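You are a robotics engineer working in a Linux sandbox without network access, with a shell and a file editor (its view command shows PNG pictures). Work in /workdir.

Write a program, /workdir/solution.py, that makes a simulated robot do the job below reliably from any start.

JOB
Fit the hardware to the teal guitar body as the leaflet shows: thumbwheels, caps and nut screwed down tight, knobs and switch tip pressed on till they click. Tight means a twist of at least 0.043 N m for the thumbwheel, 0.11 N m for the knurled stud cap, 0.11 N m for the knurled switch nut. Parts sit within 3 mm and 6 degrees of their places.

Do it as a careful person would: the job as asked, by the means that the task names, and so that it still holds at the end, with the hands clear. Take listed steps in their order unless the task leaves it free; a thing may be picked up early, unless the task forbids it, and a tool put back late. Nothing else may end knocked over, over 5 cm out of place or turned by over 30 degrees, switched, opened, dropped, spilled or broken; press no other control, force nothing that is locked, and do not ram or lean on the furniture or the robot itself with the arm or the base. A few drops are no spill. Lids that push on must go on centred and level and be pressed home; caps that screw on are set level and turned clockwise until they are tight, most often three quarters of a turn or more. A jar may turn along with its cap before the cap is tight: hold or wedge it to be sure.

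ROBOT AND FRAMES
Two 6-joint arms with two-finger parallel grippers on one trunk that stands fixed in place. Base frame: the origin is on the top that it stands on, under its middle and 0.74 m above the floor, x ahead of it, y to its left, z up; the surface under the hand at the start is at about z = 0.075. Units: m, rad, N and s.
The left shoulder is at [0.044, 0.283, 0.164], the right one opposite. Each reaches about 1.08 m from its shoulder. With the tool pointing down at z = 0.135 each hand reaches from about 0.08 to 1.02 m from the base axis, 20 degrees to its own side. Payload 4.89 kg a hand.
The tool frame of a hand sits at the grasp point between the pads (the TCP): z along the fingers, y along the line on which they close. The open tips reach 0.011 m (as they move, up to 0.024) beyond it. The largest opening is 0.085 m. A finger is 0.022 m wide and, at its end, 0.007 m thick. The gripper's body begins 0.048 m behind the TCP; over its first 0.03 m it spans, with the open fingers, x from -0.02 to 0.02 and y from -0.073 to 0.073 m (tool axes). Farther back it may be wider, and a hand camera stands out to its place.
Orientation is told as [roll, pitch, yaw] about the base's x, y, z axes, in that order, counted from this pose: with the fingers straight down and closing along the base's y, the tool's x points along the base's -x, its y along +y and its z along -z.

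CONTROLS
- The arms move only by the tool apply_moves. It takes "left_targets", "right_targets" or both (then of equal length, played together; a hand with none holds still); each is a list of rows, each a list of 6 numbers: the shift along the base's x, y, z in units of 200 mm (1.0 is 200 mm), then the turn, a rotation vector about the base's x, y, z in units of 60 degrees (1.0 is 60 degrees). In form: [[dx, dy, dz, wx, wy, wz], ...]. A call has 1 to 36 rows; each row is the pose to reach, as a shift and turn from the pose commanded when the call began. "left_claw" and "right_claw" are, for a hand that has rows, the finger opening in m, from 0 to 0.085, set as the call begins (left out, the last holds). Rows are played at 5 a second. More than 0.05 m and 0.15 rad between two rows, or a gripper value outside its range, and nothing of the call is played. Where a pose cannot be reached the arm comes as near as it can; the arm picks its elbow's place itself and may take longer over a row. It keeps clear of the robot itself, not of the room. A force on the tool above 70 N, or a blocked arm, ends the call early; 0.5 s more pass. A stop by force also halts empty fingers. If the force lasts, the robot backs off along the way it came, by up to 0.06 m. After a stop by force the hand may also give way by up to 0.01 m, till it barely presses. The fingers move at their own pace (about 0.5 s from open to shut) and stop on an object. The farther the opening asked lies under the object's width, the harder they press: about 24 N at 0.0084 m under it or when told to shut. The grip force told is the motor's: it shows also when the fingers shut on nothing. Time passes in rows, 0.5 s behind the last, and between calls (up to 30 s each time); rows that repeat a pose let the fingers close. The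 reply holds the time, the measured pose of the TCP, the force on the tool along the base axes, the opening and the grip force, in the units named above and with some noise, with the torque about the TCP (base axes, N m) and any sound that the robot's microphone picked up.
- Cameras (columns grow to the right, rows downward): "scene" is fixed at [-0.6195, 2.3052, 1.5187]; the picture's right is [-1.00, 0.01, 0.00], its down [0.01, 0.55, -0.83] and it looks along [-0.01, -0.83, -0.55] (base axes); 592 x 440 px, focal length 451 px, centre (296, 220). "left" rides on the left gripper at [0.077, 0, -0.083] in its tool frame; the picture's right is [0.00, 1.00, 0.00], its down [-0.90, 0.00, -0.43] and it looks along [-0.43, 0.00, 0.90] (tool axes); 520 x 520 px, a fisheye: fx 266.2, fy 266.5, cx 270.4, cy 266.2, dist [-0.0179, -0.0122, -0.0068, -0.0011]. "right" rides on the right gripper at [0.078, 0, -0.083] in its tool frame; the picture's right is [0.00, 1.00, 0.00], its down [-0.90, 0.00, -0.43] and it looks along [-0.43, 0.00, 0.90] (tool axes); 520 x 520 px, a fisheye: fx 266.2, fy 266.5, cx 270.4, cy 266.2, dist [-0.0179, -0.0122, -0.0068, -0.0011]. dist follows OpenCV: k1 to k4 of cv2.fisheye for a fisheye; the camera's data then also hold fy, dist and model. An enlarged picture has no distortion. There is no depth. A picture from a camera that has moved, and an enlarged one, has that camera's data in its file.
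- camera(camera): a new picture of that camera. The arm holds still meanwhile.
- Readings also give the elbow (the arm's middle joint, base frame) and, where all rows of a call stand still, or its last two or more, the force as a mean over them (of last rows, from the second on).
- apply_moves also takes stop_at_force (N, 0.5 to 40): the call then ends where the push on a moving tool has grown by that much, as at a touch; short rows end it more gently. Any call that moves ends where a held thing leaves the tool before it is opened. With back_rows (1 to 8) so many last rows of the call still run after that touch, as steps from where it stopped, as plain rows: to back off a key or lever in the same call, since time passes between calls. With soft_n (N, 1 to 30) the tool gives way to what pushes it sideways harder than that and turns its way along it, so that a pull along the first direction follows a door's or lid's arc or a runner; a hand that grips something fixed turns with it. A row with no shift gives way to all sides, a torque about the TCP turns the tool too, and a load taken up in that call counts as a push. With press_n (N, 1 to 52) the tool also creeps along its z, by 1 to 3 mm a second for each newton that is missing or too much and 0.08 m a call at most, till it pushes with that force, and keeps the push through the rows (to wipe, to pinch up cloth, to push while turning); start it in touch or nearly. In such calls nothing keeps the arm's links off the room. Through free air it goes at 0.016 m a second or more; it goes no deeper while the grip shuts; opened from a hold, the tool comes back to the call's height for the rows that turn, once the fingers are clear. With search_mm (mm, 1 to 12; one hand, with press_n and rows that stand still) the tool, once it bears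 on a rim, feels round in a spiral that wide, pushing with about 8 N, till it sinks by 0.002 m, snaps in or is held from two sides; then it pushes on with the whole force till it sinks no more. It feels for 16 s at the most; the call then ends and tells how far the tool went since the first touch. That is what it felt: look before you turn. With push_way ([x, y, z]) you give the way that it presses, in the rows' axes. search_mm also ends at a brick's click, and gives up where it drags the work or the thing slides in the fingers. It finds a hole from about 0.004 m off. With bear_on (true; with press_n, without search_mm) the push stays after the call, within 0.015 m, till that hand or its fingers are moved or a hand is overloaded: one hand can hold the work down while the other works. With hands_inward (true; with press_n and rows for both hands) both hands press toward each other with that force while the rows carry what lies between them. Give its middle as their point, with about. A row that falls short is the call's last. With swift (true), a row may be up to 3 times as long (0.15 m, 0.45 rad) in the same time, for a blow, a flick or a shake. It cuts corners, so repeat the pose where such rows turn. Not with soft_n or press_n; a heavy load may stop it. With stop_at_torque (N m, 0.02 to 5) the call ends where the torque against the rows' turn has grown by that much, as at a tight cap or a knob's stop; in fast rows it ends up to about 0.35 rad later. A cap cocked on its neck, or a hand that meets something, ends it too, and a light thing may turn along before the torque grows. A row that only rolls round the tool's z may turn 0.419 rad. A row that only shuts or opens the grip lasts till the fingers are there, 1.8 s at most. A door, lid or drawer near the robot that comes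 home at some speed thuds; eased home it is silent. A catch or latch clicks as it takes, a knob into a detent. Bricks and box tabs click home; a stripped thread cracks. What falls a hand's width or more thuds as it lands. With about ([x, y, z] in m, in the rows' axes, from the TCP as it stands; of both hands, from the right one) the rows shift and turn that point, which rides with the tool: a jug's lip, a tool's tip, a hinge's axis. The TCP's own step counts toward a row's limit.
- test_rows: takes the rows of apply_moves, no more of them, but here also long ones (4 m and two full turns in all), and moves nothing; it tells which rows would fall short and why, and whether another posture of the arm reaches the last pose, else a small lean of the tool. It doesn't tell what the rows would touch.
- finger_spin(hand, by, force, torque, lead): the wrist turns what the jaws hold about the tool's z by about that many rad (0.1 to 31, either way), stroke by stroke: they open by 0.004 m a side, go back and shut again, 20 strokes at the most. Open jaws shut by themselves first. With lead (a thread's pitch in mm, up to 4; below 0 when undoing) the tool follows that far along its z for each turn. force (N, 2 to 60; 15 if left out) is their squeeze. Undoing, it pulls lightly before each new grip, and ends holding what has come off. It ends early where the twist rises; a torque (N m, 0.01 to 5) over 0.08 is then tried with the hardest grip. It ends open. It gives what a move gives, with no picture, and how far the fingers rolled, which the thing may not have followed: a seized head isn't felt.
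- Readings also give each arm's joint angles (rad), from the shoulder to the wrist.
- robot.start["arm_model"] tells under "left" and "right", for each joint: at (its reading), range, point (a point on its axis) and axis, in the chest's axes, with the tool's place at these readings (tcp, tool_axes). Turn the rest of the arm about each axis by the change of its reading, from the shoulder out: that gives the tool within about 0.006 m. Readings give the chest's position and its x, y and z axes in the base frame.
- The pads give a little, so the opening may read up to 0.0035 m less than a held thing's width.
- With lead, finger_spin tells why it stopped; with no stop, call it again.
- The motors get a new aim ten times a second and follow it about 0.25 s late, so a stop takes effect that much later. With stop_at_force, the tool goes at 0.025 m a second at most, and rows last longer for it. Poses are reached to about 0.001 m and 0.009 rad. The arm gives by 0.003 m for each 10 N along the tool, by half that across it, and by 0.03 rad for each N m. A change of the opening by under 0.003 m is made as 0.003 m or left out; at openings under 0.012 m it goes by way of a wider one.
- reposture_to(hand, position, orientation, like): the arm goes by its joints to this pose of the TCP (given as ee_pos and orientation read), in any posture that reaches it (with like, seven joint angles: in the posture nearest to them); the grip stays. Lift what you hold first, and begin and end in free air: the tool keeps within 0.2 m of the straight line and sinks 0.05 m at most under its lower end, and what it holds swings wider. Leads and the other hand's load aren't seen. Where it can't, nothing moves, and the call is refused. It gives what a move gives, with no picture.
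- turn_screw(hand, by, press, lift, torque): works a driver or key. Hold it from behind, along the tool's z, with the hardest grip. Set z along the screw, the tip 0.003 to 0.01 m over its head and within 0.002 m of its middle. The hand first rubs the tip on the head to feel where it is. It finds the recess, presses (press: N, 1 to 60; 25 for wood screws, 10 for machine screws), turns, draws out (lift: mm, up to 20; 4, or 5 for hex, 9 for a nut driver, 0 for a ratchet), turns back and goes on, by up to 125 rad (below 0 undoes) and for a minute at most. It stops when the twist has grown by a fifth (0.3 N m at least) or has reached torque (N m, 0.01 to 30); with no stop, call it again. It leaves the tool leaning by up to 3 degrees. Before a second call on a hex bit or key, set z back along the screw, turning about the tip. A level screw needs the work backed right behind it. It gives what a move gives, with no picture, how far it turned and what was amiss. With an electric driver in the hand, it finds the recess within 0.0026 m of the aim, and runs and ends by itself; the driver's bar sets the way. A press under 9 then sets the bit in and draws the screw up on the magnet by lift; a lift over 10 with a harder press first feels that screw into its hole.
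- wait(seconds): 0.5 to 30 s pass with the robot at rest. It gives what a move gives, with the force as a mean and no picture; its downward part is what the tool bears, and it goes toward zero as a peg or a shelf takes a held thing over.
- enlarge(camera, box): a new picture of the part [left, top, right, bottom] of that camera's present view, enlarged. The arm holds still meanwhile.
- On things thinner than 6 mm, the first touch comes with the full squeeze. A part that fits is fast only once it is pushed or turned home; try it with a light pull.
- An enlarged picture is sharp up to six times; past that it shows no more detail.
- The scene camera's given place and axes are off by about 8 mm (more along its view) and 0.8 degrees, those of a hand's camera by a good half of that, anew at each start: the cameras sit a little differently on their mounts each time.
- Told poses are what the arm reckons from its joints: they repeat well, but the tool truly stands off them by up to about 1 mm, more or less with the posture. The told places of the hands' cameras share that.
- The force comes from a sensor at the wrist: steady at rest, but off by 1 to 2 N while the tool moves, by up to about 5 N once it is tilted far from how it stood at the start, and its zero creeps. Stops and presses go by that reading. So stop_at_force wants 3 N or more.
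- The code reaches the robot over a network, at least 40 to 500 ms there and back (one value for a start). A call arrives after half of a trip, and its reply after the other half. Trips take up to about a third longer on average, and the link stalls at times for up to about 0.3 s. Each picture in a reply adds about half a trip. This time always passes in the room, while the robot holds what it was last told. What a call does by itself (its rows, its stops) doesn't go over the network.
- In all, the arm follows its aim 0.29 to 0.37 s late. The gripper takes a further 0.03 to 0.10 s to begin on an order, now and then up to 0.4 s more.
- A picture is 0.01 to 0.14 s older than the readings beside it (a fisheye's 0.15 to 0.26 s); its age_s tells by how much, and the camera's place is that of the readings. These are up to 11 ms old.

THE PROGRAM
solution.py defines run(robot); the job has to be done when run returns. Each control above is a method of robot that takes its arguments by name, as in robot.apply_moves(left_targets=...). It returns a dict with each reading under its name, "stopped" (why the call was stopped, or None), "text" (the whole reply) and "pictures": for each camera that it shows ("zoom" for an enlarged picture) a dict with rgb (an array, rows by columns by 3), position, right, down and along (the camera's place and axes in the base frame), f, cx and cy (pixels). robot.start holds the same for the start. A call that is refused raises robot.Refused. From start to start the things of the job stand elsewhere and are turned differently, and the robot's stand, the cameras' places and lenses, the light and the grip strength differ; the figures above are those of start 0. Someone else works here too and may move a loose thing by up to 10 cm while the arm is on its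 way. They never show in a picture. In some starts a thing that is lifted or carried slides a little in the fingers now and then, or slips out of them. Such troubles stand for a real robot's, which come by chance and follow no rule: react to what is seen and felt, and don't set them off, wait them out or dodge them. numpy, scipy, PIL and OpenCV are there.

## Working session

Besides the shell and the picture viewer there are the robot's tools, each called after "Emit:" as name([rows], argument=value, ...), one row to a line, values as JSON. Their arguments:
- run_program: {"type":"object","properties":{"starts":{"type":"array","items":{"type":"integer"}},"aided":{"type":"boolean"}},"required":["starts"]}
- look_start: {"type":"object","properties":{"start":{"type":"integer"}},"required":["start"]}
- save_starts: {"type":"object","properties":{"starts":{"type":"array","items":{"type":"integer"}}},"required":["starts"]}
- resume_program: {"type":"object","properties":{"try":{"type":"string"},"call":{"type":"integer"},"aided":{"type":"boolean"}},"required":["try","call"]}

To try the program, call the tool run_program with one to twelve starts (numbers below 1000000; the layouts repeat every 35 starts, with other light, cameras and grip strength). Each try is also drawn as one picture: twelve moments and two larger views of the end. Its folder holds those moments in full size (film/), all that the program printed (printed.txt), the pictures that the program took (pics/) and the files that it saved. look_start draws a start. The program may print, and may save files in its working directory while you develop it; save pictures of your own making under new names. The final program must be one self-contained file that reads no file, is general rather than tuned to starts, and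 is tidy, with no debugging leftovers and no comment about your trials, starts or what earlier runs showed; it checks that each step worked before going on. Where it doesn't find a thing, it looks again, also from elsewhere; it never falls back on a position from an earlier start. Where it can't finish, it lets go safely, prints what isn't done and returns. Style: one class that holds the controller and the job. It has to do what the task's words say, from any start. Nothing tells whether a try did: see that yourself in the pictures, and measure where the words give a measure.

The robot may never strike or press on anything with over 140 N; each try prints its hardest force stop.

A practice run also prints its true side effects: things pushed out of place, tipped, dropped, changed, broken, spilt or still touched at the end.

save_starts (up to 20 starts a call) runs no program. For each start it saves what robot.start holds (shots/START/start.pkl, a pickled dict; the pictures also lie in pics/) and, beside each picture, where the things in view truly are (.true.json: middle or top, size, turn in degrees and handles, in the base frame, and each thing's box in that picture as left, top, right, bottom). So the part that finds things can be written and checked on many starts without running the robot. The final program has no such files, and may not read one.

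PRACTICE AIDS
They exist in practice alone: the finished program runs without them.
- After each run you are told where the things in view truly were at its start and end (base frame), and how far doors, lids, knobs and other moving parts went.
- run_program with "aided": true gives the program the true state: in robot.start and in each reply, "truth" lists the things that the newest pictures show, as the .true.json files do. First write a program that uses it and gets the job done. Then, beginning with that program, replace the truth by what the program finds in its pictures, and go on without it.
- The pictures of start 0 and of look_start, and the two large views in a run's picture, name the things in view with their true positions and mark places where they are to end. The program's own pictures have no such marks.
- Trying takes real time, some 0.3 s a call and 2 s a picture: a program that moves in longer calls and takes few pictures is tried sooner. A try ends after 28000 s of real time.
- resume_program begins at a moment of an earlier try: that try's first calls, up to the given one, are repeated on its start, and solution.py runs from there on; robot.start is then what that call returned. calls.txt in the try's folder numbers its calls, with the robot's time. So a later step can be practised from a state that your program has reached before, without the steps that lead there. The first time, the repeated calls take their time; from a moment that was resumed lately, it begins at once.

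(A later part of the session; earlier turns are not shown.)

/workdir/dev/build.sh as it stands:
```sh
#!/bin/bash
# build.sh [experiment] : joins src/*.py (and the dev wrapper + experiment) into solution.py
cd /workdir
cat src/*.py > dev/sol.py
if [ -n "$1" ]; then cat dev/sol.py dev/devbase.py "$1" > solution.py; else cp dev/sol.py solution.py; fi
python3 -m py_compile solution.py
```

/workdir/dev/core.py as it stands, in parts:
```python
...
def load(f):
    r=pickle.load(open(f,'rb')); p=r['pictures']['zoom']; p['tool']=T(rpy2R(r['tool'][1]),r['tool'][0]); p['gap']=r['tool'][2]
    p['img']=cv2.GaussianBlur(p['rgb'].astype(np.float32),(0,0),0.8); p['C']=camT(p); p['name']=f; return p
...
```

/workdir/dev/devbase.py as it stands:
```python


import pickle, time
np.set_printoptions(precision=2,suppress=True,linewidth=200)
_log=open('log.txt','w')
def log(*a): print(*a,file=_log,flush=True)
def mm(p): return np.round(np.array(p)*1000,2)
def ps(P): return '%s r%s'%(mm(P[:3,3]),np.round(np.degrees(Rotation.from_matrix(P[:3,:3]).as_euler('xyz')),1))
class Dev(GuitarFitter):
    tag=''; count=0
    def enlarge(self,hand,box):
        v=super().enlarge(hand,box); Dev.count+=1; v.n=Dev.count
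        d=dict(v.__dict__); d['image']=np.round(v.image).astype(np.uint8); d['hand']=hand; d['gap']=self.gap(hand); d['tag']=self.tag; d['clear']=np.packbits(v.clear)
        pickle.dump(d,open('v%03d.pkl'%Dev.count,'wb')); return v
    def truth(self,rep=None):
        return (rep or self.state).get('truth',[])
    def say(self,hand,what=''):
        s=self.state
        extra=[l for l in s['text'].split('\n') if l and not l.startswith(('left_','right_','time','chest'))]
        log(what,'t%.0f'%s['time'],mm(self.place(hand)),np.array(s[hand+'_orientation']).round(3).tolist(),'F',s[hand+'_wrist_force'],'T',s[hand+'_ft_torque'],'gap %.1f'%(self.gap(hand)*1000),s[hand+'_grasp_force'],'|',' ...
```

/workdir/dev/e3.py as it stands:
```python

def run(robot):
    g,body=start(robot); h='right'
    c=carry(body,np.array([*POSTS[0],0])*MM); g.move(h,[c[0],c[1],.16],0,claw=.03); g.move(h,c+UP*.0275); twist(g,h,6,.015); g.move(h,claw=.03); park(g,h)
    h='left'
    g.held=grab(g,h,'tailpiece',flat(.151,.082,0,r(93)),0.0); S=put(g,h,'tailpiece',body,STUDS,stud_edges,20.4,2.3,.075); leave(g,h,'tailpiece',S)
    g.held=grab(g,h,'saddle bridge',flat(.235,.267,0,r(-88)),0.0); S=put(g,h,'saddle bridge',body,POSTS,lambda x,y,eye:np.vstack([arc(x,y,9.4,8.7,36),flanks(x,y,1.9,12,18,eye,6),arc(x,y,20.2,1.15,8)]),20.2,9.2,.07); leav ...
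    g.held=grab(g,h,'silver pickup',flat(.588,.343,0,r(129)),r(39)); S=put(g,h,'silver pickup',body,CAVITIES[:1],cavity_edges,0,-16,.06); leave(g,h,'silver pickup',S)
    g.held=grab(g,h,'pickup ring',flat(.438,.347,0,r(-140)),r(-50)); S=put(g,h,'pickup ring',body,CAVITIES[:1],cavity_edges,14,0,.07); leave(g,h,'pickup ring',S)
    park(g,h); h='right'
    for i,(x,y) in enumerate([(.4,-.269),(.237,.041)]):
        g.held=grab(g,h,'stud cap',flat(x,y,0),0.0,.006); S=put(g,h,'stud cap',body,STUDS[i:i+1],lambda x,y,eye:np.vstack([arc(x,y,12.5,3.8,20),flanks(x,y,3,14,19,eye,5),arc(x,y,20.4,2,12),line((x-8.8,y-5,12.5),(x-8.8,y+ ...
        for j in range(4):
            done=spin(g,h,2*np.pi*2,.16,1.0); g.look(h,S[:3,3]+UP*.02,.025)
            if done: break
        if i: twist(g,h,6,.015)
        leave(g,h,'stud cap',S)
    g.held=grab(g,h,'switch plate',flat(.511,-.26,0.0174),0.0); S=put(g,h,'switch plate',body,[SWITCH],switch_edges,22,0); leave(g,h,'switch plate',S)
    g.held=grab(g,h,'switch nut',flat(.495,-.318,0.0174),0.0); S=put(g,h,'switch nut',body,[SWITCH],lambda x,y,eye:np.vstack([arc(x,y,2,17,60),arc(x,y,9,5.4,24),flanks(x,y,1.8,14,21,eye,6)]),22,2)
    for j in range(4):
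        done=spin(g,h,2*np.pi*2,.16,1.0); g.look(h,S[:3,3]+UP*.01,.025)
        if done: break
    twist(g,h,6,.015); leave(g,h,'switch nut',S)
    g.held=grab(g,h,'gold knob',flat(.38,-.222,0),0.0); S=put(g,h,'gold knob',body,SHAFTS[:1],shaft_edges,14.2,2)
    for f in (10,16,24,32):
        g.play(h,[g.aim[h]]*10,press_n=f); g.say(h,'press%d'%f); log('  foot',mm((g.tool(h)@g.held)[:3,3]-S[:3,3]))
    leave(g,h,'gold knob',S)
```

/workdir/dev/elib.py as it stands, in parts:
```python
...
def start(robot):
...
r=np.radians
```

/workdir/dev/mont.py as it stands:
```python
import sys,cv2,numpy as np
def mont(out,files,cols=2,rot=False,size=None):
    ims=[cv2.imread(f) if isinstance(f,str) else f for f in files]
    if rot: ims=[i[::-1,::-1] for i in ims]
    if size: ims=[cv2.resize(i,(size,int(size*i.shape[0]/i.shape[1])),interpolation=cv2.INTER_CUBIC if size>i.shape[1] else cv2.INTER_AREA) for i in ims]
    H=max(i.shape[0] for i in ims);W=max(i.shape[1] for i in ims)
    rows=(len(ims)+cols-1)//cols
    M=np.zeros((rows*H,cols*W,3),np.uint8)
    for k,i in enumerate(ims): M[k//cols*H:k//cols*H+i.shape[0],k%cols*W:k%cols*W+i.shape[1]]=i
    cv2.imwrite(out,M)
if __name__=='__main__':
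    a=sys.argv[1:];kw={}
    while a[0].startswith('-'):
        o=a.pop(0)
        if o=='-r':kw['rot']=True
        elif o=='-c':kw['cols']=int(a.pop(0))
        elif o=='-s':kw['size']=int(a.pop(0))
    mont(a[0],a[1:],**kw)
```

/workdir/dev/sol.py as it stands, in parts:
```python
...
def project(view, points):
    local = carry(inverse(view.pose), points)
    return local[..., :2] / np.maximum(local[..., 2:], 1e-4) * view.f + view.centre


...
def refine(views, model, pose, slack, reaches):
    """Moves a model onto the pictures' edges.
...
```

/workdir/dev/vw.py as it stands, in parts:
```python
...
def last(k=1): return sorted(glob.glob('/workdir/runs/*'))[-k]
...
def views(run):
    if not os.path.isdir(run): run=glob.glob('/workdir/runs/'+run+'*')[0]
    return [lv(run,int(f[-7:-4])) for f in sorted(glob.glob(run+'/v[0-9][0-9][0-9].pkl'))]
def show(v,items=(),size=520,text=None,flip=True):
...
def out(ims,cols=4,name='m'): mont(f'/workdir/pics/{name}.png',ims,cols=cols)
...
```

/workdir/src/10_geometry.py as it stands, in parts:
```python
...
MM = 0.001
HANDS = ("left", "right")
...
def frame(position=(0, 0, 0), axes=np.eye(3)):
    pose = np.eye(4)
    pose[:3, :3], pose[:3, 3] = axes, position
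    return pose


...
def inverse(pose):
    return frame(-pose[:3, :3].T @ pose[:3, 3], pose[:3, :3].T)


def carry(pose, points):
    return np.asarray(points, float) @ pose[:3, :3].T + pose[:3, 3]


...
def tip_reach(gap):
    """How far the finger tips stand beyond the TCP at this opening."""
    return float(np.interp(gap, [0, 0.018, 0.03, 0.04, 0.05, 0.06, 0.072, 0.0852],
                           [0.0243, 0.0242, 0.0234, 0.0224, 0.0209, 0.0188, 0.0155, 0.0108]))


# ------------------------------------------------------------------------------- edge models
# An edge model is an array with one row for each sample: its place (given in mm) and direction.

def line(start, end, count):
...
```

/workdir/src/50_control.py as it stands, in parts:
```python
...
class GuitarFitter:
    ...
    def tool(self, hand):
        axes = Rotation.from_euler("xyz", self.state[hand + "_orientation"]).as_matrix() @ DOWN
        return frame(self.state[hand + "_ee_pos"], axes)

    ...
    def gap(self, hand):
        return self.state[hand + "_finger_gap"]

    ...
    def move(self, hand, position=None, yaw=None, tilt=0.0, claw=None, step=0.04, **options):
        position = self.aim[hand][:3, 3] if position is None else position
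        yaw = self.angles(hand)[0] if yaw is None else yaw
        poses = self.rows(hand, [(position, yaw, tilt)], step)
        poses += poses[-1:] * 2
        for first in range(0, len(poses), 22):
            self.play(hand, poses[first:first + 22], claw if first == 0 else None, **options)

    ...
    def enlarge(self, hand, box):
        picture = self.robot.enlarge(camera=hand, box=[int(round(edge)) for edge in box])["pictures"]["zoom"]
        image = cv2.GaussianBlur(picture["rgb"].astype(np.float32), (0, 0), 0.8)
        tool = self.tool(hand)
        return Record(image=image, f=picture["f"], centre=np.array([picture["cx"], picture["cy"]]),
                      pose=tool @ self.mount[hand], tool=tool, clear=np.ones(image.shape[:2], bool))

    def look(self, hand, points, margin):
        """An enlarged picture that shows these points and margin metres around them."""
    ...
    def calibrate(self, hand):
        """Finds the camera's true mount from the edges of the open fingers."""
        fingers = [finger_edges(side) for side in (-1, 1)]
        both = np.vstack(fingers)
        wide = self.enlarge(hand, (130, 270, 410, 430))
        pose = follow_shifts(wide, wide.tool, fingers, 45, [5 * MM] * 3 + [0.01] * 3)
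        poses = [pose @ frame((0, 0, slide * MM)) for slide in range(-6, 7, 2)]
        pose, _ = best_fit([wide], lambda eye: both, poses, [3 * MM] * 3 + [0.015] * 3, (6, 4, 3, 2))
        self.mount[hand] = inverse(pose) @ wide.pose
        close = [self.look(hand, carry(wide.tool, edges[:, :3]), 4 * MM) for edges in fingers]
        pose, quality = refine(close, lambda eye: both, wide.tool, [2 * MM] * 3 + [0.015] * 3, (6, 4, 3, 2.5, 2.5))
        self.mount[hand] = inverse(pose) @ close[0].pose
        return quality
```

```bash
cd /workdir; sed 's/| \(left\|right\) joints allow a turn about the tool.s z of: \[[^]]*\]/|/; s/; the commanded pose now.*//' runs/011_start0/log.txt | grep -v '^over\|^up\|goal' | cut -c1-220; python3 - <<'E'
import sys; sys.path.insert(0,'dev')
from vw import *
V=views('011')
out([show(v,size=230) for v in V[7:]],cols=8)
E
```

```text
left 0.9825581395348837
right 0.9476744186046512
body [449.44  66.11  41.87] r[ -0.    0.  -89.7] 0.7908745247148289
tw0 t436 [412.  115.6  69.6] [-0.004, 0.002, -0.001] F [-0.4, -2.3, 0.6] T [-0.09, -0.04, 0.07] gap 17.5 23.6 |
   tw 0.017 [-0.06, 0.03, 0.08] []
   tw 0.032 [-0.02, -0.06, 0.06] []
   tw 0.048 [-0.04, -0.07, 0.08] []
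   tw 0.056 [-0.02, -0.06, 0.09] []
   tw 0.072 [0.02, -0.13, 0.08] []
   tw 0.088 [0.02, -0.06, 0.1] []
  fit 8 tailpiece [151.31  82.51   0.41] r[-0.   0.  93.1] q0.95
lower t466 [151.4  82.5  27.9] [0.002, 0.002, 0.056] F [0.0, -1.2, -0.1] T [0.17, -0.01, 0.0] gap 33.5 0.2 |
shut t467 [151.4  82.5  27.9] [0.002, 0.002, 0.054] F [0.3, -0.8, -0.1] T [0.13, 0.01, 0.0] gap 17.9 23.6 |
  held [ 0.03 -0.05 27.49] r[179.9  -0.1  90. ]
  fit 9 site [448.88 166.04  41.83] r[ -0.    0.  -89.8] q0.66
  fit 10 held tailpiece [523.97 166.05 104.4 ] r[-0.3  0.2 90. ] q0.91
  held [-0.24  0.01 27.6 ] r[179.8  -0.1  90. ]
lower t485 [448.4 165.8  71.8] [-0.002, 0.0, 0.0] F [0.3, -0.1, 0.7] T [0.02, 0.07, -0.01] gap 17.9 24.0 | stopped in row 26 (left hand): the force on the tool changed by as much as was asked
  foot [-0.24 -0.29  2.37]
open t486 [448.3 165.8  71.8] [-0.002, 0.0, 0.0] F [0.0, -0.1, 0.1] T [0.02, -0.01, 0.0] gap 25.6 0.1 |
  fit 13 saddle bridge [235.18 267.7    0.45] r[  0.    0.  -87.7] q0.87
lower t498 [235.  267.7  45.9] [-0.002, -0.002, 0.03] F [0.7, -0.8, 0.3] T [0.12, 0.1, -0.01] gap 28.3 0.2 | left hand out of reach, approached as far as the arm can: row 2 (row 2: the arm would meet the robot's body; sh
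shut t500 [235.  267.7  45.9] [-0.002, -0.002, 0.03] F [0.7, -0.8, 0.3] T [0.11, 0.1, -0.01] gap 0.0 18.6 |
  held [-0.09  0.08 45.45] r[179.9  -0.1 -90.6]
  fit 14 site [449.09 115.98  41.53] r[ -0.    0.  -89.8] q0.80
  fit 15 held saddle bridge [519.09 114.83  86.31] r[  0.3   0.5 -90.1] q0.15
  held [-0.31 -1.16 45.39] r[-179.4   -0.4  -89.5]
lower t515 [448.6 117.   94.2] [0.001, 0.006, 0.016] F [0.1, 0.0, 0.0] T [0.01, 0.02, 0.01] gap 0.0 19.0 |
  foot [-0.43 -0.09  7.28]
open t517 [448.6 117.   94.2] [0.001, 0.006, 0.016] F [-0.1, -0.1, 0.3] T [0.02, -0.01, 0.01] gap 20.8 0.1 |
  fit 18 silver pickup [588.41 342.79  -0.19] r[  0.    0.  128.9] q0.98
lower t530 [588.4 343.   50.1] [0.0, 0.003, 0.679] F [-1.3, -0.3, 1.2] T [0.03, -0.07, -0.05] gap 52.0 0.0 | stopped in row 9 (left hand): the force on the tool changed by as much as was asked
shut t532 [588.3 342.5  50. ] [0.003, 0.002, 0.684] F [-0.3, -0.4, 0.4] T [0.06, -0.05, -0.01] gap 0.0 19.1 |
  held [-0.37  0.   50.19] r[179.9  -0.2  90.3]
  fit 19 site [449.4   65.9   42.31] r[ -0.    0.  -89.7] q1.00
  fit 20 held silver pickup [509.53  66.24  81.85] r[ 0.7 -0.1 88.6] q0.12
  held [-0.23 -0.11 50.35] r[-179.2   -0.1   91.7]
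lower t548 [449.   65.7  75.1] [0.002, -0.002, 0.038] F [-0.2, -0.9, 0.0] T [0.14, -0.02, 0.0] gap 0.0 19.7 |
  foot [ -0.07  -0.2  -17.57]
open t550 [449.   65.7  75.1] [0.002, -0.002, 0.038] F [0.0, -0.9, 0.2] T [0.15, 0.0, 0.0] gap 44.5 0.0 |
  fit 23 pickup ring [437.79 347.55  -0.05] r[  -0.    -0.  -140.2] q1.00
lower t563 [437.5 347.2  23.8] [0.002, -0.002, -0.876] F [0.9, -0.6, 0.2] T [0.1, 0.11, 0.01] gap 62.4 0.1 |
shut t565 [437.5 347.2  23.8] [0.002, -0.002, -0.876] F [0.3, -0.7, 0.0] T [0.11, 0.03, -0.01] gap 46.0 23.7 |
  held [ 0.13  0.4  23.85] r[179.9   0.1 -89.9]
  fit 24 site [449.32  65.96  42.44] r[ -0.    0.  -89.8] q1.00
  fit 25 held pickup ring [519.24  65.52 107.99] r[ -0.3  -0.  -90. ] q0.96
  held [ 0.06 -0.13 24.01] r[179.9   0.1 -89.9]
lower t581 [449.4  65.7  65.7] [0.003, -0.002, 0.011] F [0.3, -0.5, 0.8] T [0.09, 0.03, 0.0] gap 46.0 23.9 | stopped in row 23 (left hand): the force on the tool changed by as much as was asked
  foot [ 0.06 -0.31 -0.75]
open t583 [449.4  65.7  65.7] [0.003, -0.002, 0.011] F [0.1, -0.6, 0.3] T [0.08, 0.02, 0.0] gap 54.0 0.0 |
  fit 28 stud cap [ 399.96 -269.19    0.02] r[-0. -0.  0.] q0.58
lower t602 [ 399.5 -269.1   29.9] [0.002, 0.0, -0.003] F [-0.5, 0.8, 0.2] T [-0.12, -0.06, 0.01] gap 32.8 0.1 |
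shut t604 [ 399.5 -269.1   29.9] [0.002, 0.0, -0.003] F [-0.4, 0.7, 0.0] T [-0.1, -0.07, 0.0] gap 15.6 24.1 |
  held [-0.46 -0.14 29.88] r[179.9   0.  179.8]
  fit 29 site [408.18 165.53  41.86] r[ -0.    0.  -89.7] q0.60
  fit 30 held stud cap [438.22 165.9  101.68] r[-0.4 -0.6  0. ] q0.70
  held [-0.88  0.04 29.92] r[179.5   0.7 179.8]
lower t618 [407.5 165.3  89.3] [0.002, 0.002, -0.005] F [-0.1, -0.1, 0.5] T [0.0, -0.1, 0.01] gap 15.6 23.7 | stopped in row 9 (right hand): the force on the tool changed by as much as was asked
  foot [ 0.14 -0.13 17.51]
spin t669 [407.7 165.1  86.3] [0.007, -0.006, 0.0] F [-0.8, 0.6, 0.2] T [-0.09, -0.1, 0.0] gap 24.8 0.1 | fingers rolled: 12.566 strokes: 6
spin t721 [407.2 164.9  83.8] [0.012, -0.014, 0.005] F [-0.1, 0.1, 0.2] T [-0.01, 0.0, 0.0] gap 24.8 0.0 | fingers rolled: 12.566 strokes: 6
spin t734 [407.3 164.8  83.8] [0.014, -0.006, -0.398] F [-0.7, -0.4, -0.2] T [0.05, -0.08, -0.01] gap 24.8 0.0 | fingers rolled: 0.122 strokes: 2 stopped: the twist at the wrist rose to the torque asked for
open t736 [407.4 164.8  83.7] [0.002, 0.0, -0.398] F [-0.3, 0.1, -0.6] T [-0.01, -0.03, 0.01] gap 24.8 0.1 |
  fit 36 stud cap [237.27  41.41  -0.1 ] r[0. 0. 0.] q0.67
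lower t749 [237.7  41.3  30.4] [0.002, 0.0, 0.004] F [0.3, 0.4, 0.2] T [-0.06, 0.05, 0.01] gap 32.0 0.2 |
shut t750 [237.7  41.3  30.4] [0.002, 0.0, 0.004] F [0.4, 0.4, 0.2] T [-0.06, 0.07, 0.01] gap 15.6 24.1 |
  held [ 0.43  0.05 30.5 ] r[ 179.9   -0.  -179.8]
  fit 37 site [489.66 165.44  41.57] r[ -0.    0.  -89.7] q0.67
  fit 38 held stud cap [520.44 166.7  100.79] r[0.2 0.3 0. ] q0.58
  held [-0.14  0.14 30.71] r[-179.9   -0.3 -179.8]
lower t764 [490.1 165.4  89.9] [0.002, 0.0, 0.004] F [0.0, 1.3, 0.3] T [0.01, 0.02, -0.01] gap 15.6 24.1 | stopped in row 9 (right hand): the force on the tool changed by as much as was asked
  foot [ 0.57  0.16 17.62]
spin t814 [489.4 165.3  86.5] [-0.005, 0.003, 0.009] F [-0.7, -0.8, -0.5] T [0.13, -0.08, 0.0] gap 24.8 0.0 | fingers rolled: 12.566 strokes: 6
spin t864 [489.2 165.7  83.9] [-0.012, -0.003, 0.009] F [-0.7, 0.1, 0.1] T [-0.02, -0.09, 0.0] gap 24.8 0.1 | fingers rolled: 12.566 strokes: 6
spin t877 [489.2 165.7  83.9] [-0.011, -0.005, -0.328] F [-0.5, 0.1, -0.5] T [0.0, -0.06, 0.0] gap 24.8 0.0 | fingers rolled: 0.122 strokes: 2 stopped: the twist at the wrist rose to the torque asked for
tw0 t879 [489.1 165.5  84. ] [-0.002, -0.002, -0.326] F [-0.9, -1.0, 0.3] T [0.13, -0.09, 0.02] gap 15.6 23.9 |
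   tw 0.014 [0.07, -0.07, 0.1] []
   tw 0.030 [0.16, -0.04, 0.07] []
   tw 0.046 [0.15, -0.06, 0.12] []
   tw 0.061 [0.07, -0.05, 0.09] []
   tw 0.077 [0.02, 0.02, 0.07] []
   tw 0.093 [0.01, -0.13, 0.1] []
open t890 [489.1 165.6  84. ] [-0.002, -0.002, -0.419] F [-0.9, 0.0, 0.2] T [0.0, -0.11, 0.0] gap 24.1 0.2 |
  fit 44 switch plate [ 511.12 -259.89   17.56] r[ 0. -0. -0.] q0.89
lower t903 [ 511.  -260.3   41.1] [-0.003, -0.001, 0.0] F [-1.4, 0.5, 0.0] T [-0.08, -0.18, 0.0] gap 50.1 0.0 |
shut t906 [ 511.8 -260.3   44.9] [0.002, -0.003, -0.002] F [-1.1, -0.9, 9.4] T [0.04, -0.03, -0.02] gap 0.0 19.3 |
  held [ 0.76  0.36 27.34] r[179.9  -0.2 179.9]
  fit 45 site [531.77 -90.06  41.76] r[ -0.    0.  -89.7] q0.44
  fit 46 held switch plate [560.77 -89.54 104.65] r[-0.1  0.2 -0. ] q0.14
  held [ 1.32  0.51 27.35] r[-180.     0.   179.9]
lower t918 [533.2 -91.4  88.2] [-0.002, 0.004, -0.002] F [-0.3, -0.5, 0.9] T [0.07, -0.04, 0.0] gap 0.0 19.4 | stopped in row 10 (right hand): the force on the tool changed by as much as was asked
  foot [ 0.   -0.89 19.09]
open t920 [533.2 -91.5  88.3] [-0.002, 0.004, -0.002] F [-0.4, -0.5, -0.1] T [0.09, -0.05, 0.01] gap 41.6 0.1 |
  fit 49 switch nut [ 495.22 -318.76   17.43] r[ 0. -0. -0.] q0.12
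lower t933 [ 495.3 -318.    43. ] [-0.002, 0.004, -0.002] F [-0.8, -0.1, 0.2] T [0.02, -0.1, 0.0] gap 34.8 0.1 |
shut t935 [ 495.3 -318.    43. ] [-0.002, 0.004, -0.002] F [-0.5, -0.3, 0.4] T [0.06, -0.06, -0.01] gap 18.5 23.6 |
  held [-0.02 -0.71 25.58] r[-179.9    0.2  179.9]
  fit 50 site [531.82 -89.99  41.69] r[ -0.    0.  -89.7] q0.19
  fit 51 held switch nut [562.56 -89.71 106.35] r[-0.2 -0.6  0. ] q0.29
  held [-0.26 -0.36 25.55] r[180.    0.8 179.9]
lower t949 [531.7 -89.2  81.1] [-0.002, 0.004, -0.002] F [-0.1, 0.4, -0.5] T [-0.06, -0.03, 0.0] gap 18.5 23.5 | stopped in row 15 (right hand): the force on the tool changed by as much as was asked
  foot [ 0.04  0.38 13.86]
spin t969 [532.2 -89.1  81.9] [0.0, 0.003, 0.869] F [-0.5, 0.4, -0.1] T [-0.05, -0.1, 0.01] gap 3.6 20.6 | fingers rolled: 2.269 strokes: 2 stopped: the grip shut on nothing
spin t1011 [531.8 -90.5  81.3] [-0.009, -0.005, -2.274] F [-0.6, -0.5, -0.3] T [0.08, -0.09, -0.01] gap 12.7 0.0 | fingers rolled: 12.566 strokes: 5
spin t1061 [531.2 -91.   81.1] [-0.01, -0.014, -2.274] F [-0.5, 0.3, -0.4] T [-0.04, -0.08, 0.0] gap 12.7 0.1 | fingers rolled: 12.566 strokes: 5
spin t1110 [530.7 -90.9  81.1] [-0.014, -0.017, -2.276] F [-0.2, 0.7, -0.6] T [-0.1, -0.02, -0.01] gap 12.7 0.1 | fingers rolled: 12.566 strokes: 5
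tw0 t1112 [530.6 -91.1  81.3] [-0.005, 0.0, -2.276] F [-1.2, -0.2, 0.2] T [-0.11, -0.06, 0.02] gap 3.6 21.1 |
   tw 0.009 [-0.1, -0.1, 0.04] []
   tw 0.026 [-0.01, -0.15, 0.02] []
   tw 0.043 [-0.05, -0.13, 0.03] []
   tw 0.058 [-0.03, -0.11, 0.03] []
   tw 0.070 [-0.09, -0.13, 0.02] []
   tw 0.089 [-0.13, -0.15, 0.01] []
open t1122 [530.6 -91.1  81.3] [-0.001, 0.0, -2.365] F [-1.1, 0.9, 0.3] T [-0.15, -0.15, 0.0] gap 26.8 0.1 |
  fit 58 gold knob [ 380.52 -221.91    0.23] r[ 0. -0. -0.] q0.72
lower t1138 [ 380.4 -221.4   27.9] [-0.002, -0.002, 0.002] F [0.1, 0.0, 0.1] T [0.01, 0.02, 0.02] gap 40.8 0.0 |
shut t1140 [ 380.4 -221.4   27.9] [-0.002, -0.002, 0.002] F [-0.1, -0.1, -0.1] T [0.01, -0.01, 0.01] gap 24.8 24.0 |
  held [-0.07 -0.46 27.67] r[-179.9   -0.1 -179.9]
  fit 59 site [358.19  78.54  41.95] r[ -0.    0.  -89.7] q0.65
  fit 60 held gold knob [389.23  79.77 104.22] r[-0.1  0.2 -0. ] q0.72
  held [-0.18  0.03 27.48] r[-180.    -0.4 -179.9]
lower t1155 [358.   78.6  74.2] [-0.002, -0.002, 0.002] F [-0.3, -0.1, 0.4] T [0.05, -0.04, 0.02] gap 24.8 23.8 | stopped in row 17 (right hand): the force on the tool changed by as much as was asked
  foot [0.04 0.03 4.77]
press10 t1158 [358.1  78.9  74. ] [-0.002, -0.002, 0.002] F [-2.9, -2.9, 12.1] T [-0.04, 0.0, 0.01] gap 24.8 23.8 |
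  foot [0.14 0.33 4.57]
press16 t1161 [358.5  79.1  72.2] [-0.001, -0.005, 0.003] F [-0.7, -3.6, 14.1] T [-0.05, -0.03, 0.02] gap 24.4 23.4 |
  foot [0.62 0.56 2.77]
press24 t1164 [358.8  78.5  68.1] [0.0, -0.005, 0.001] F [-2.2, -5.6, 22.8] T [-0.01, -0.02, 0.01] gap 24.1 23.7 | heard: snap
  foot [ 0.92 -0.01 -1.33]
press32 t1167 [358.6  78.7  66.1] [0.004, -0.002, 0.002] F [-2.6, -7.8, 31.4] T [-0.01, 0.19, 0.01] gap 24.1 23.9 |
  foot [ 0.64  0.3  -3.33]
open t1170 [358.8  80.6  65. ] [0.002, -0.003, 0.003] F [-3.3, 0.5, 27.6] T [0.03, 0.15, 0.01] gap 34.5 7.6 |
```

View /workdir/pics/m.png

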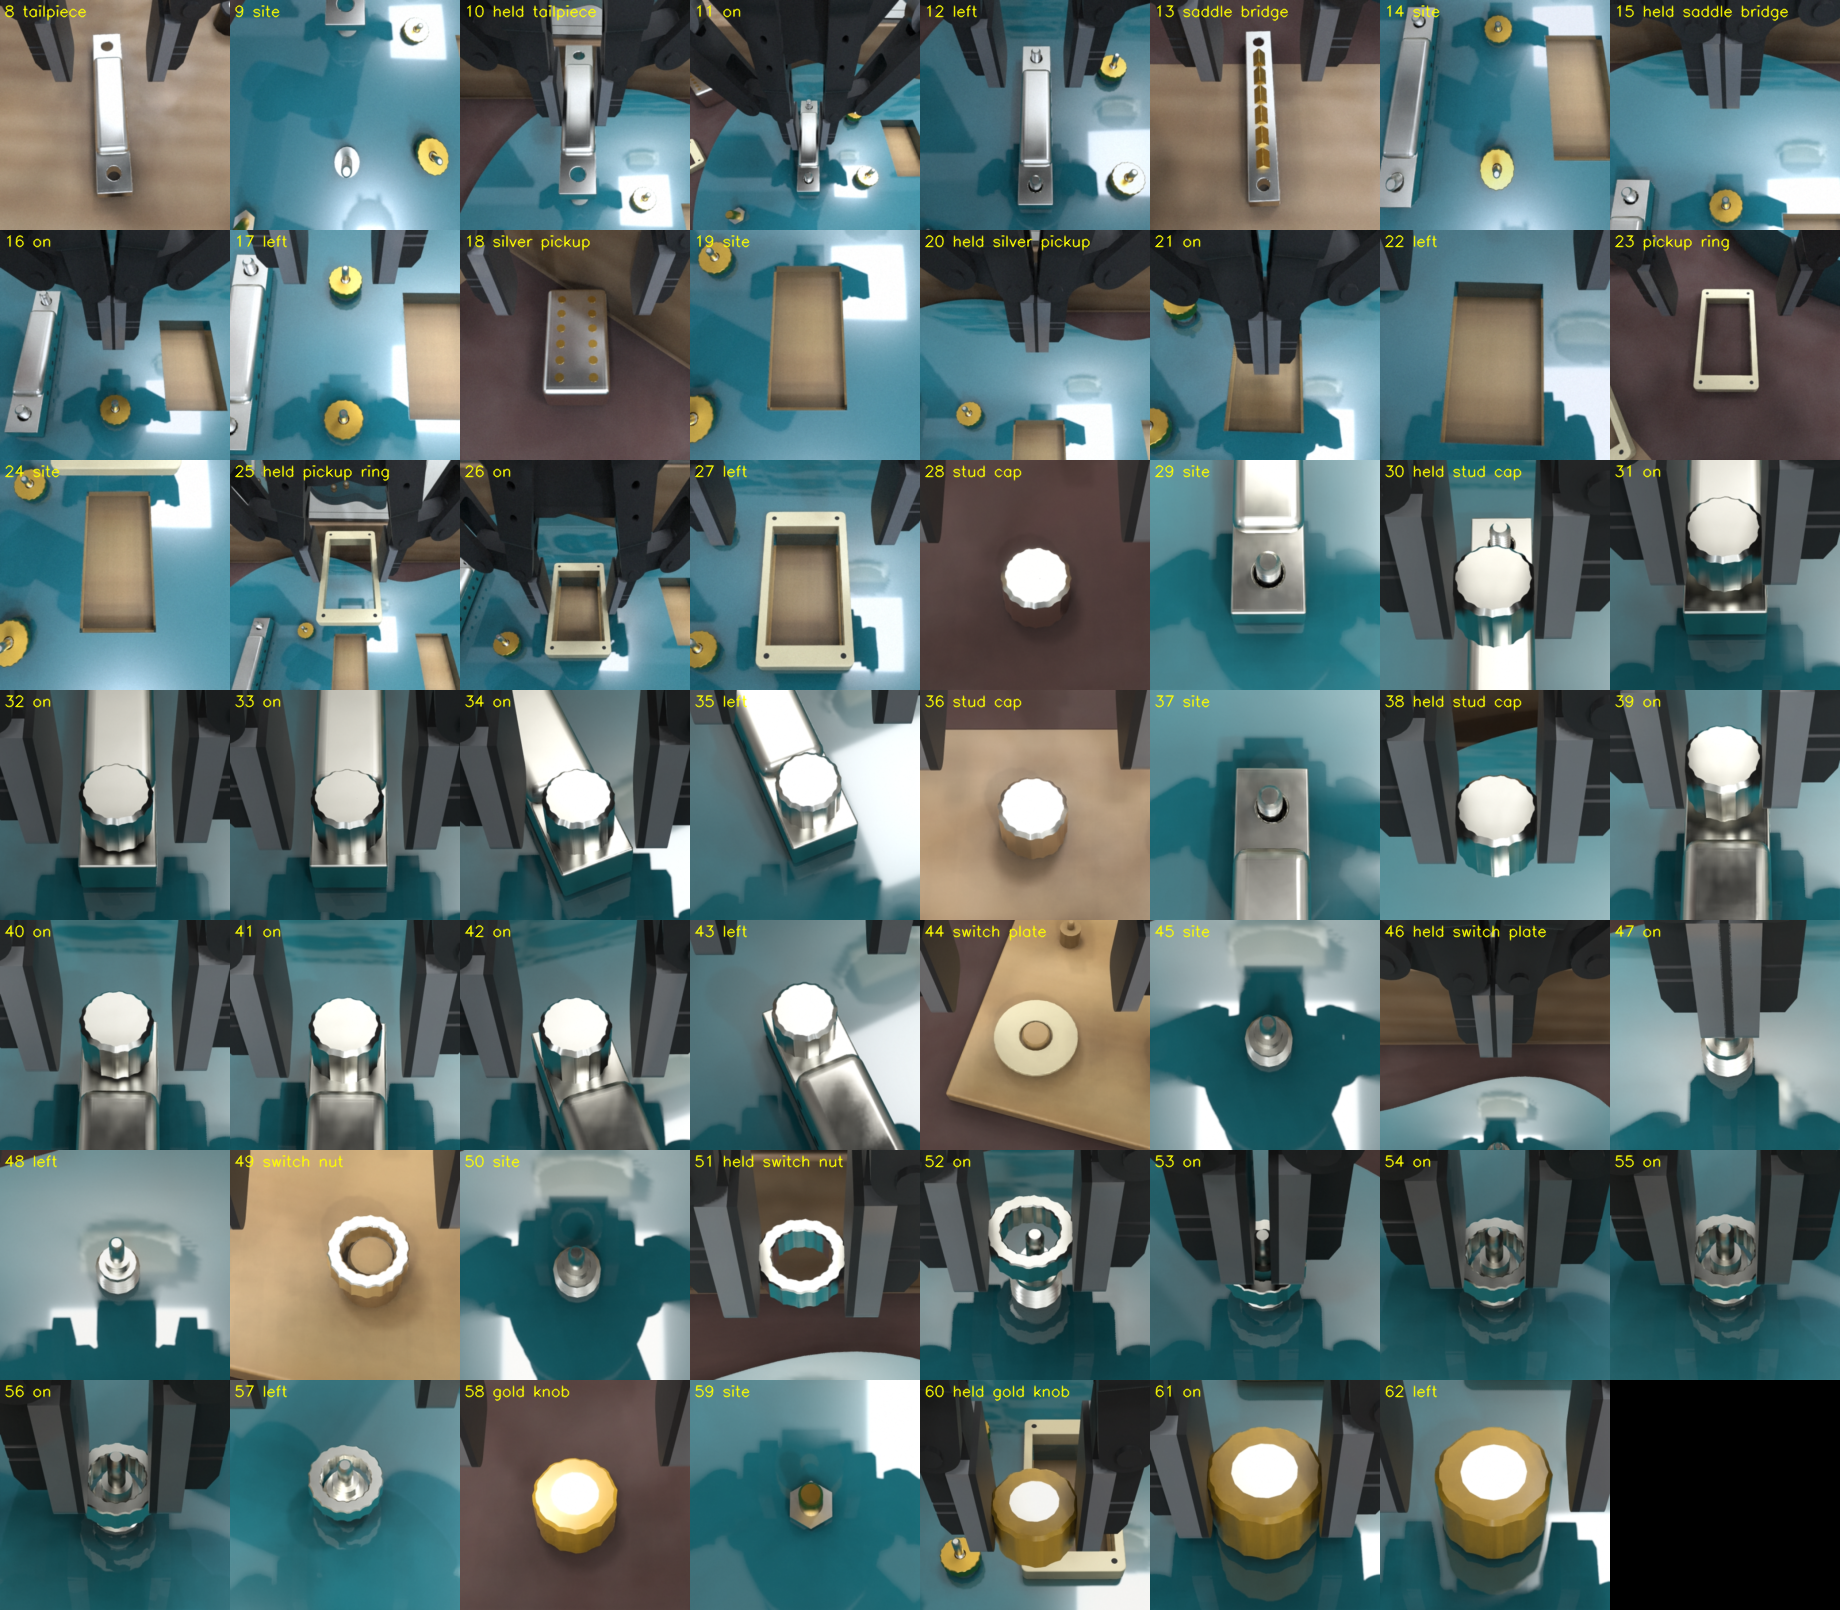

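```bash
cd /workdir
python3 - <<'E'
import sys; sys.path.insert(0,'dev')
from vw import *
V={v.n:v for v in views('011')}
out([show(V[n],size=470) for n in (44,48,50,52,53,57,22,49)],cols=4)
import json
for s in list(range(20)):
    T={}
    for c in ('left','right','scene'):
        d=json.load(open(f'shots/{s}/pics/000_{c}.true.json')); d=d['things'] if isinstance(d,dict) else d
        for t in d: T[(t['name'],tuple(t.get('centre',t.get('top',[]))))]=t
    st=pickle.load(open(f'shots/{s}/start.pkl','rb'))
    print(s,np.array(st['pictures']['scene']['position']),np.array(st['left_ee_pos']),np.array(st['right_ee_pos']),len(T),[(k,t.get('yaw')) for k,t in T.items() if not any(w in k[0] for w in('pickup','knob','switch','cap','wheel','bridge','tailp'))])
E
```

```text
0 [-0.62  2.31  1.52] [0.51 0.23 0.32] [ 0.61 -0.31  0.29] 16 []
1 [-0.19  1.63  1.11] [0.56 0.07 0.31] [ 0.55 -0.34  0.36] 16 []
2 [-0.4   2.1   1.01] [0.54 0.17 0.3 ] [ 0.52 -0.22  0.3 ] 16 []
3 [-0.68 -0.87  1.58] [0.53 0.18 0.26] [ 0.65 -0.27  0.27] 16 []
4 [-0.58 -1.04  1.45] [0.66 0.21 0.25] [ 0.51 -0.24  0.36] 16 []
5 [-0.1  -0.    0.83] [0.53 0.17 0.27] [ 0.57 -0.3   0.27] 16 []
6 [-0.99  1.47  1.28] [0.59 0.16 0.26] [ 0.56 -0.31  0.33] 16 []
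7 [-0.6   2.51  1.17] [0.68 0.35 0.29] [ 0.54 -0.17  0.29] 16 []
8 [-0.21  1.68  0.89] [0.54 0.14 0.28] [ 0.56 -0.31  0.3 ] 16 []
9 [-0.44  1.6   1.23] [0.6  0.27 0.35] [ 0.64 -0.26  0.28] 16 [(('guard rail', (0.589, -0.46, 0.074)), 0.0), (('guard rail', (0.541, -0.46, 0.074)), 0.0), (('peg board', (0.539, -0.308, 0.011)), -82.0)]
10 [-0.09  0.01  0.84] [0.64 0.1  0.25] [ 0.52 -0.3   0.33] 16 []
11 [-0.9   2.24  0.81] [0.52 0.21 0.35] [ 0.53 -0.18  0.26] 16 []
12 [-0.09  0.01  0.84] [0.59 0.23 0.28] [ 0.52 -0.21  0.3 ] 16 []
13 [-2.02  2.66  1.17] [0.62 0.22 0.32] [ 0.51 -0.34  0.28] 16 []
14 [-0.6   1.72  1.03] [0.54 0.14 0.26] [ 0.5  -0.26  0.35] 16 []
15 [-1.48  1.82  1.31] [0.5  0.24 0.29] [ 0.53 -0.19  0.33] 16 [(('guitar body leaflet', (0.623, 0.151, 0.208)), -90.0)]
16 [-0.54  2.16  1.31] [0.4  0.5  0.35] [ 0.47 -0.02  0.28] 16 []
17 [-0.93  2.34  1.41] [0.51 0.23 0.33] [ 0.58 -0.22  0.32] 16 []
18 [-0.74 -0.95  1.55] [0.68 0.27 0.25] [ 0.63 -0.24  0.25] 16 [(('guitar body leaflet', (0.735, 0.067, 0.208)), -91.0), (('peg board', (0.567, -0.278, 0.011)), -90.0)]
19 [-0.38 -1.09  1.35] [0.52 0.22 0.33] [ 0.53 -0.18  0.28] 16 []
```

View /workdir/pics/m.png

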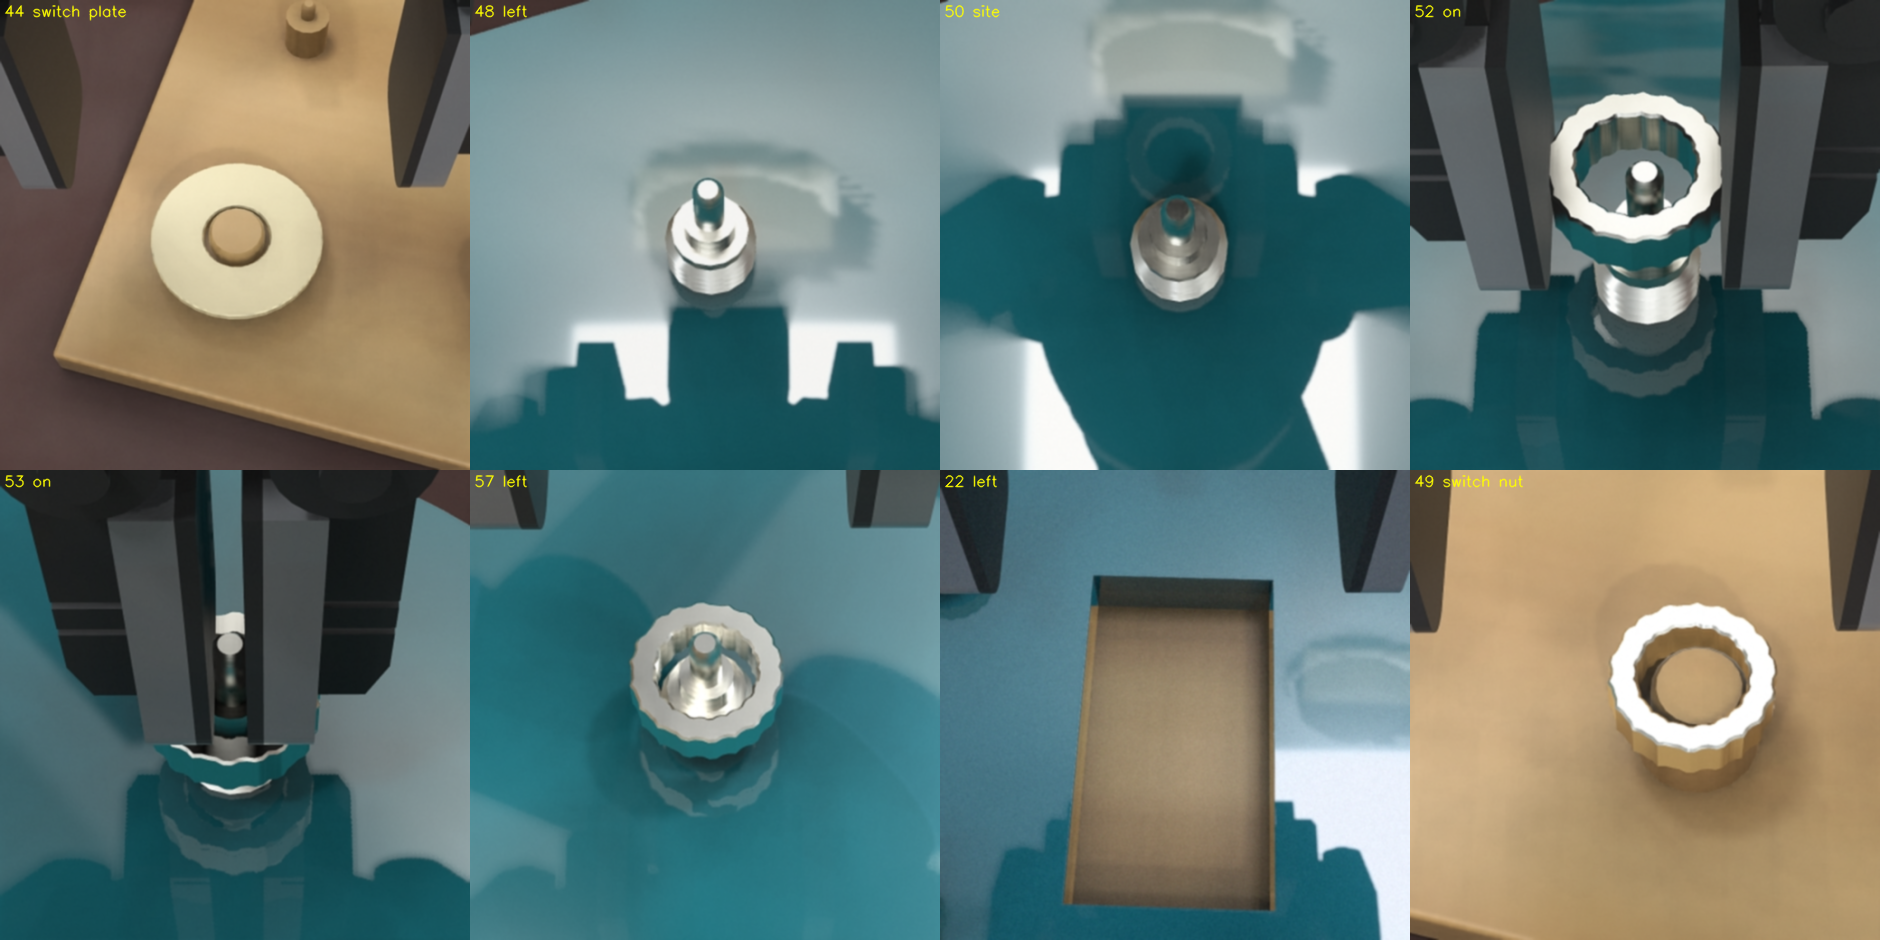

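```bash
cd /workdir; python3 - <<'E'
p='src/10_geometry.py'; s=open(p).read()
s=s.replace('''

# ------------------------------------------------------------------------------- edge models''','''

def gripper_blocks(gap):
    """Blocks that enclose the pads, fingers, knuckles, links and palm: their corners in the tool frame."""
    half, tip = gap / 2 / MM, tip_reach(gap) / MM
    spans = [(11, half, half + 7, tip - 38, tip), (8, half + 6, half + 13, tip - 30, tip - 16),
             (10, half, half + 20, tip - 44, tip - 30), (15, half, half + 31, tip - 58, tip - 43),
             (20, 10, half / 2 + 46, tip - 78, tip - 58), (20, 0, 70, -95, tip - 78), (38, 0, 40, -95, -60)]
    return np.array([[(x, side * y, z) for x in (-wide, wide) for y in (inner, outer) for z in (root, end)]
                     for wide, inner, outer, root, end in spans for side in (-1, 1)]) * MM


# ------------------------------------------------------------------------------- edge models''')
open(p,'w').write(s)
p='src/50_control.py'; s=open(p).read()
s=s.replace('''        tool = self.tool(hand)
        return Record(image=image, f=picture["f"], centre=np.array([picture["cx"], picture["cy"]]),
                      pose=tool @ self.mount[hand], tool=tool, clear=np.ones(image.shape[:2], bool))
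''','''        tool, covered = self.tool(hand), np.zeros(image.shape[:2], np.uint8)
        view = Record(image=image, f=picture["f"], centre=np.array([picture["cx"], picture["cy"]]),
                      pose=tool @ self.mount[hand], tool=tool)
        for block in gripper_blocks(self.gap(hand)):
            cv2.fillConvexPoly(covered, cv2.convexHull(project(view, carry(tool, block)).astype(np.int32)), 1)
        view.clear = covered == 0
        return view
''')
s=s.replace('''        wide = self.enlarge(hand, (130, 270, 410, 430))
''','''        wide = self.enlarge(hand, (130, 270, 410, 430))
        wide.clear[:] = True
''')
s=s.replace('''        pose, quality = refine(close,''','''        for view in close:
            view.clear[:] = True
        pose, quality = refine(close,''')
open(p,'w').write(s)
p='dev/devbase.py'; s=open(p).read()
s=s.replace('''class Dev(GuitarFitter):
    tag=''; count=0
''','''class Spy:
    def __init__(s,r): s.r=r; s.last=None
    def __getattr__(s,k): return getattr(s.r,k)
    def enlarge(s,**k): s.last=s.r.enlarge(**k); return s.last
class Dev(GuitarFitter):
    tag=''; count=0
    def __init__(self,robot): super().__init__(Spy(robot))
''').replace("d['tag']=self.tag;","d['tag']=self.tag; d['truth']=self.robot.last.get('truth');")
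open(p,'w').write(s)
open('dev/e4.py','w').write('''
def run(robot):
    t0=time.time(); g=Dev(robot)
    for h in HANDS:
        q=g.calibrate(h); d=inverse(g.told_mount[h])@g.mount[h]; log(h,q,d[:3,3]*1000,Rotation.from_matrix(d[:3,:3]).as_rotvec()*1000)
    pickle.dump(robot.start.get('truth'),open('truth.pkl','wb'))
    g.tag='survey'
    g.move('right',[0.44,-0.38,0.29],0)
    for h,ys in (('left',(0.14,0.39,0.64)),('right',(-0.36,-0.11))):
        for i,y in enumerate(ys):
            for tilt in ((0,.445) if i%2==0 else (.445,0)):
                g.move(h,[0.43 if tilt else 0.46,y,0.29],0,tilt); g.say(h)
                x0,x1=(0.07,0.42) if tilt else (0.34,0.68)
                g.look(h,[(x0,y,0),(x1,y,0)],.005)
    log('wall',t0,time.time())
''')
E
dev/build.sh dev/e4.py
```

```text
(no output)
```

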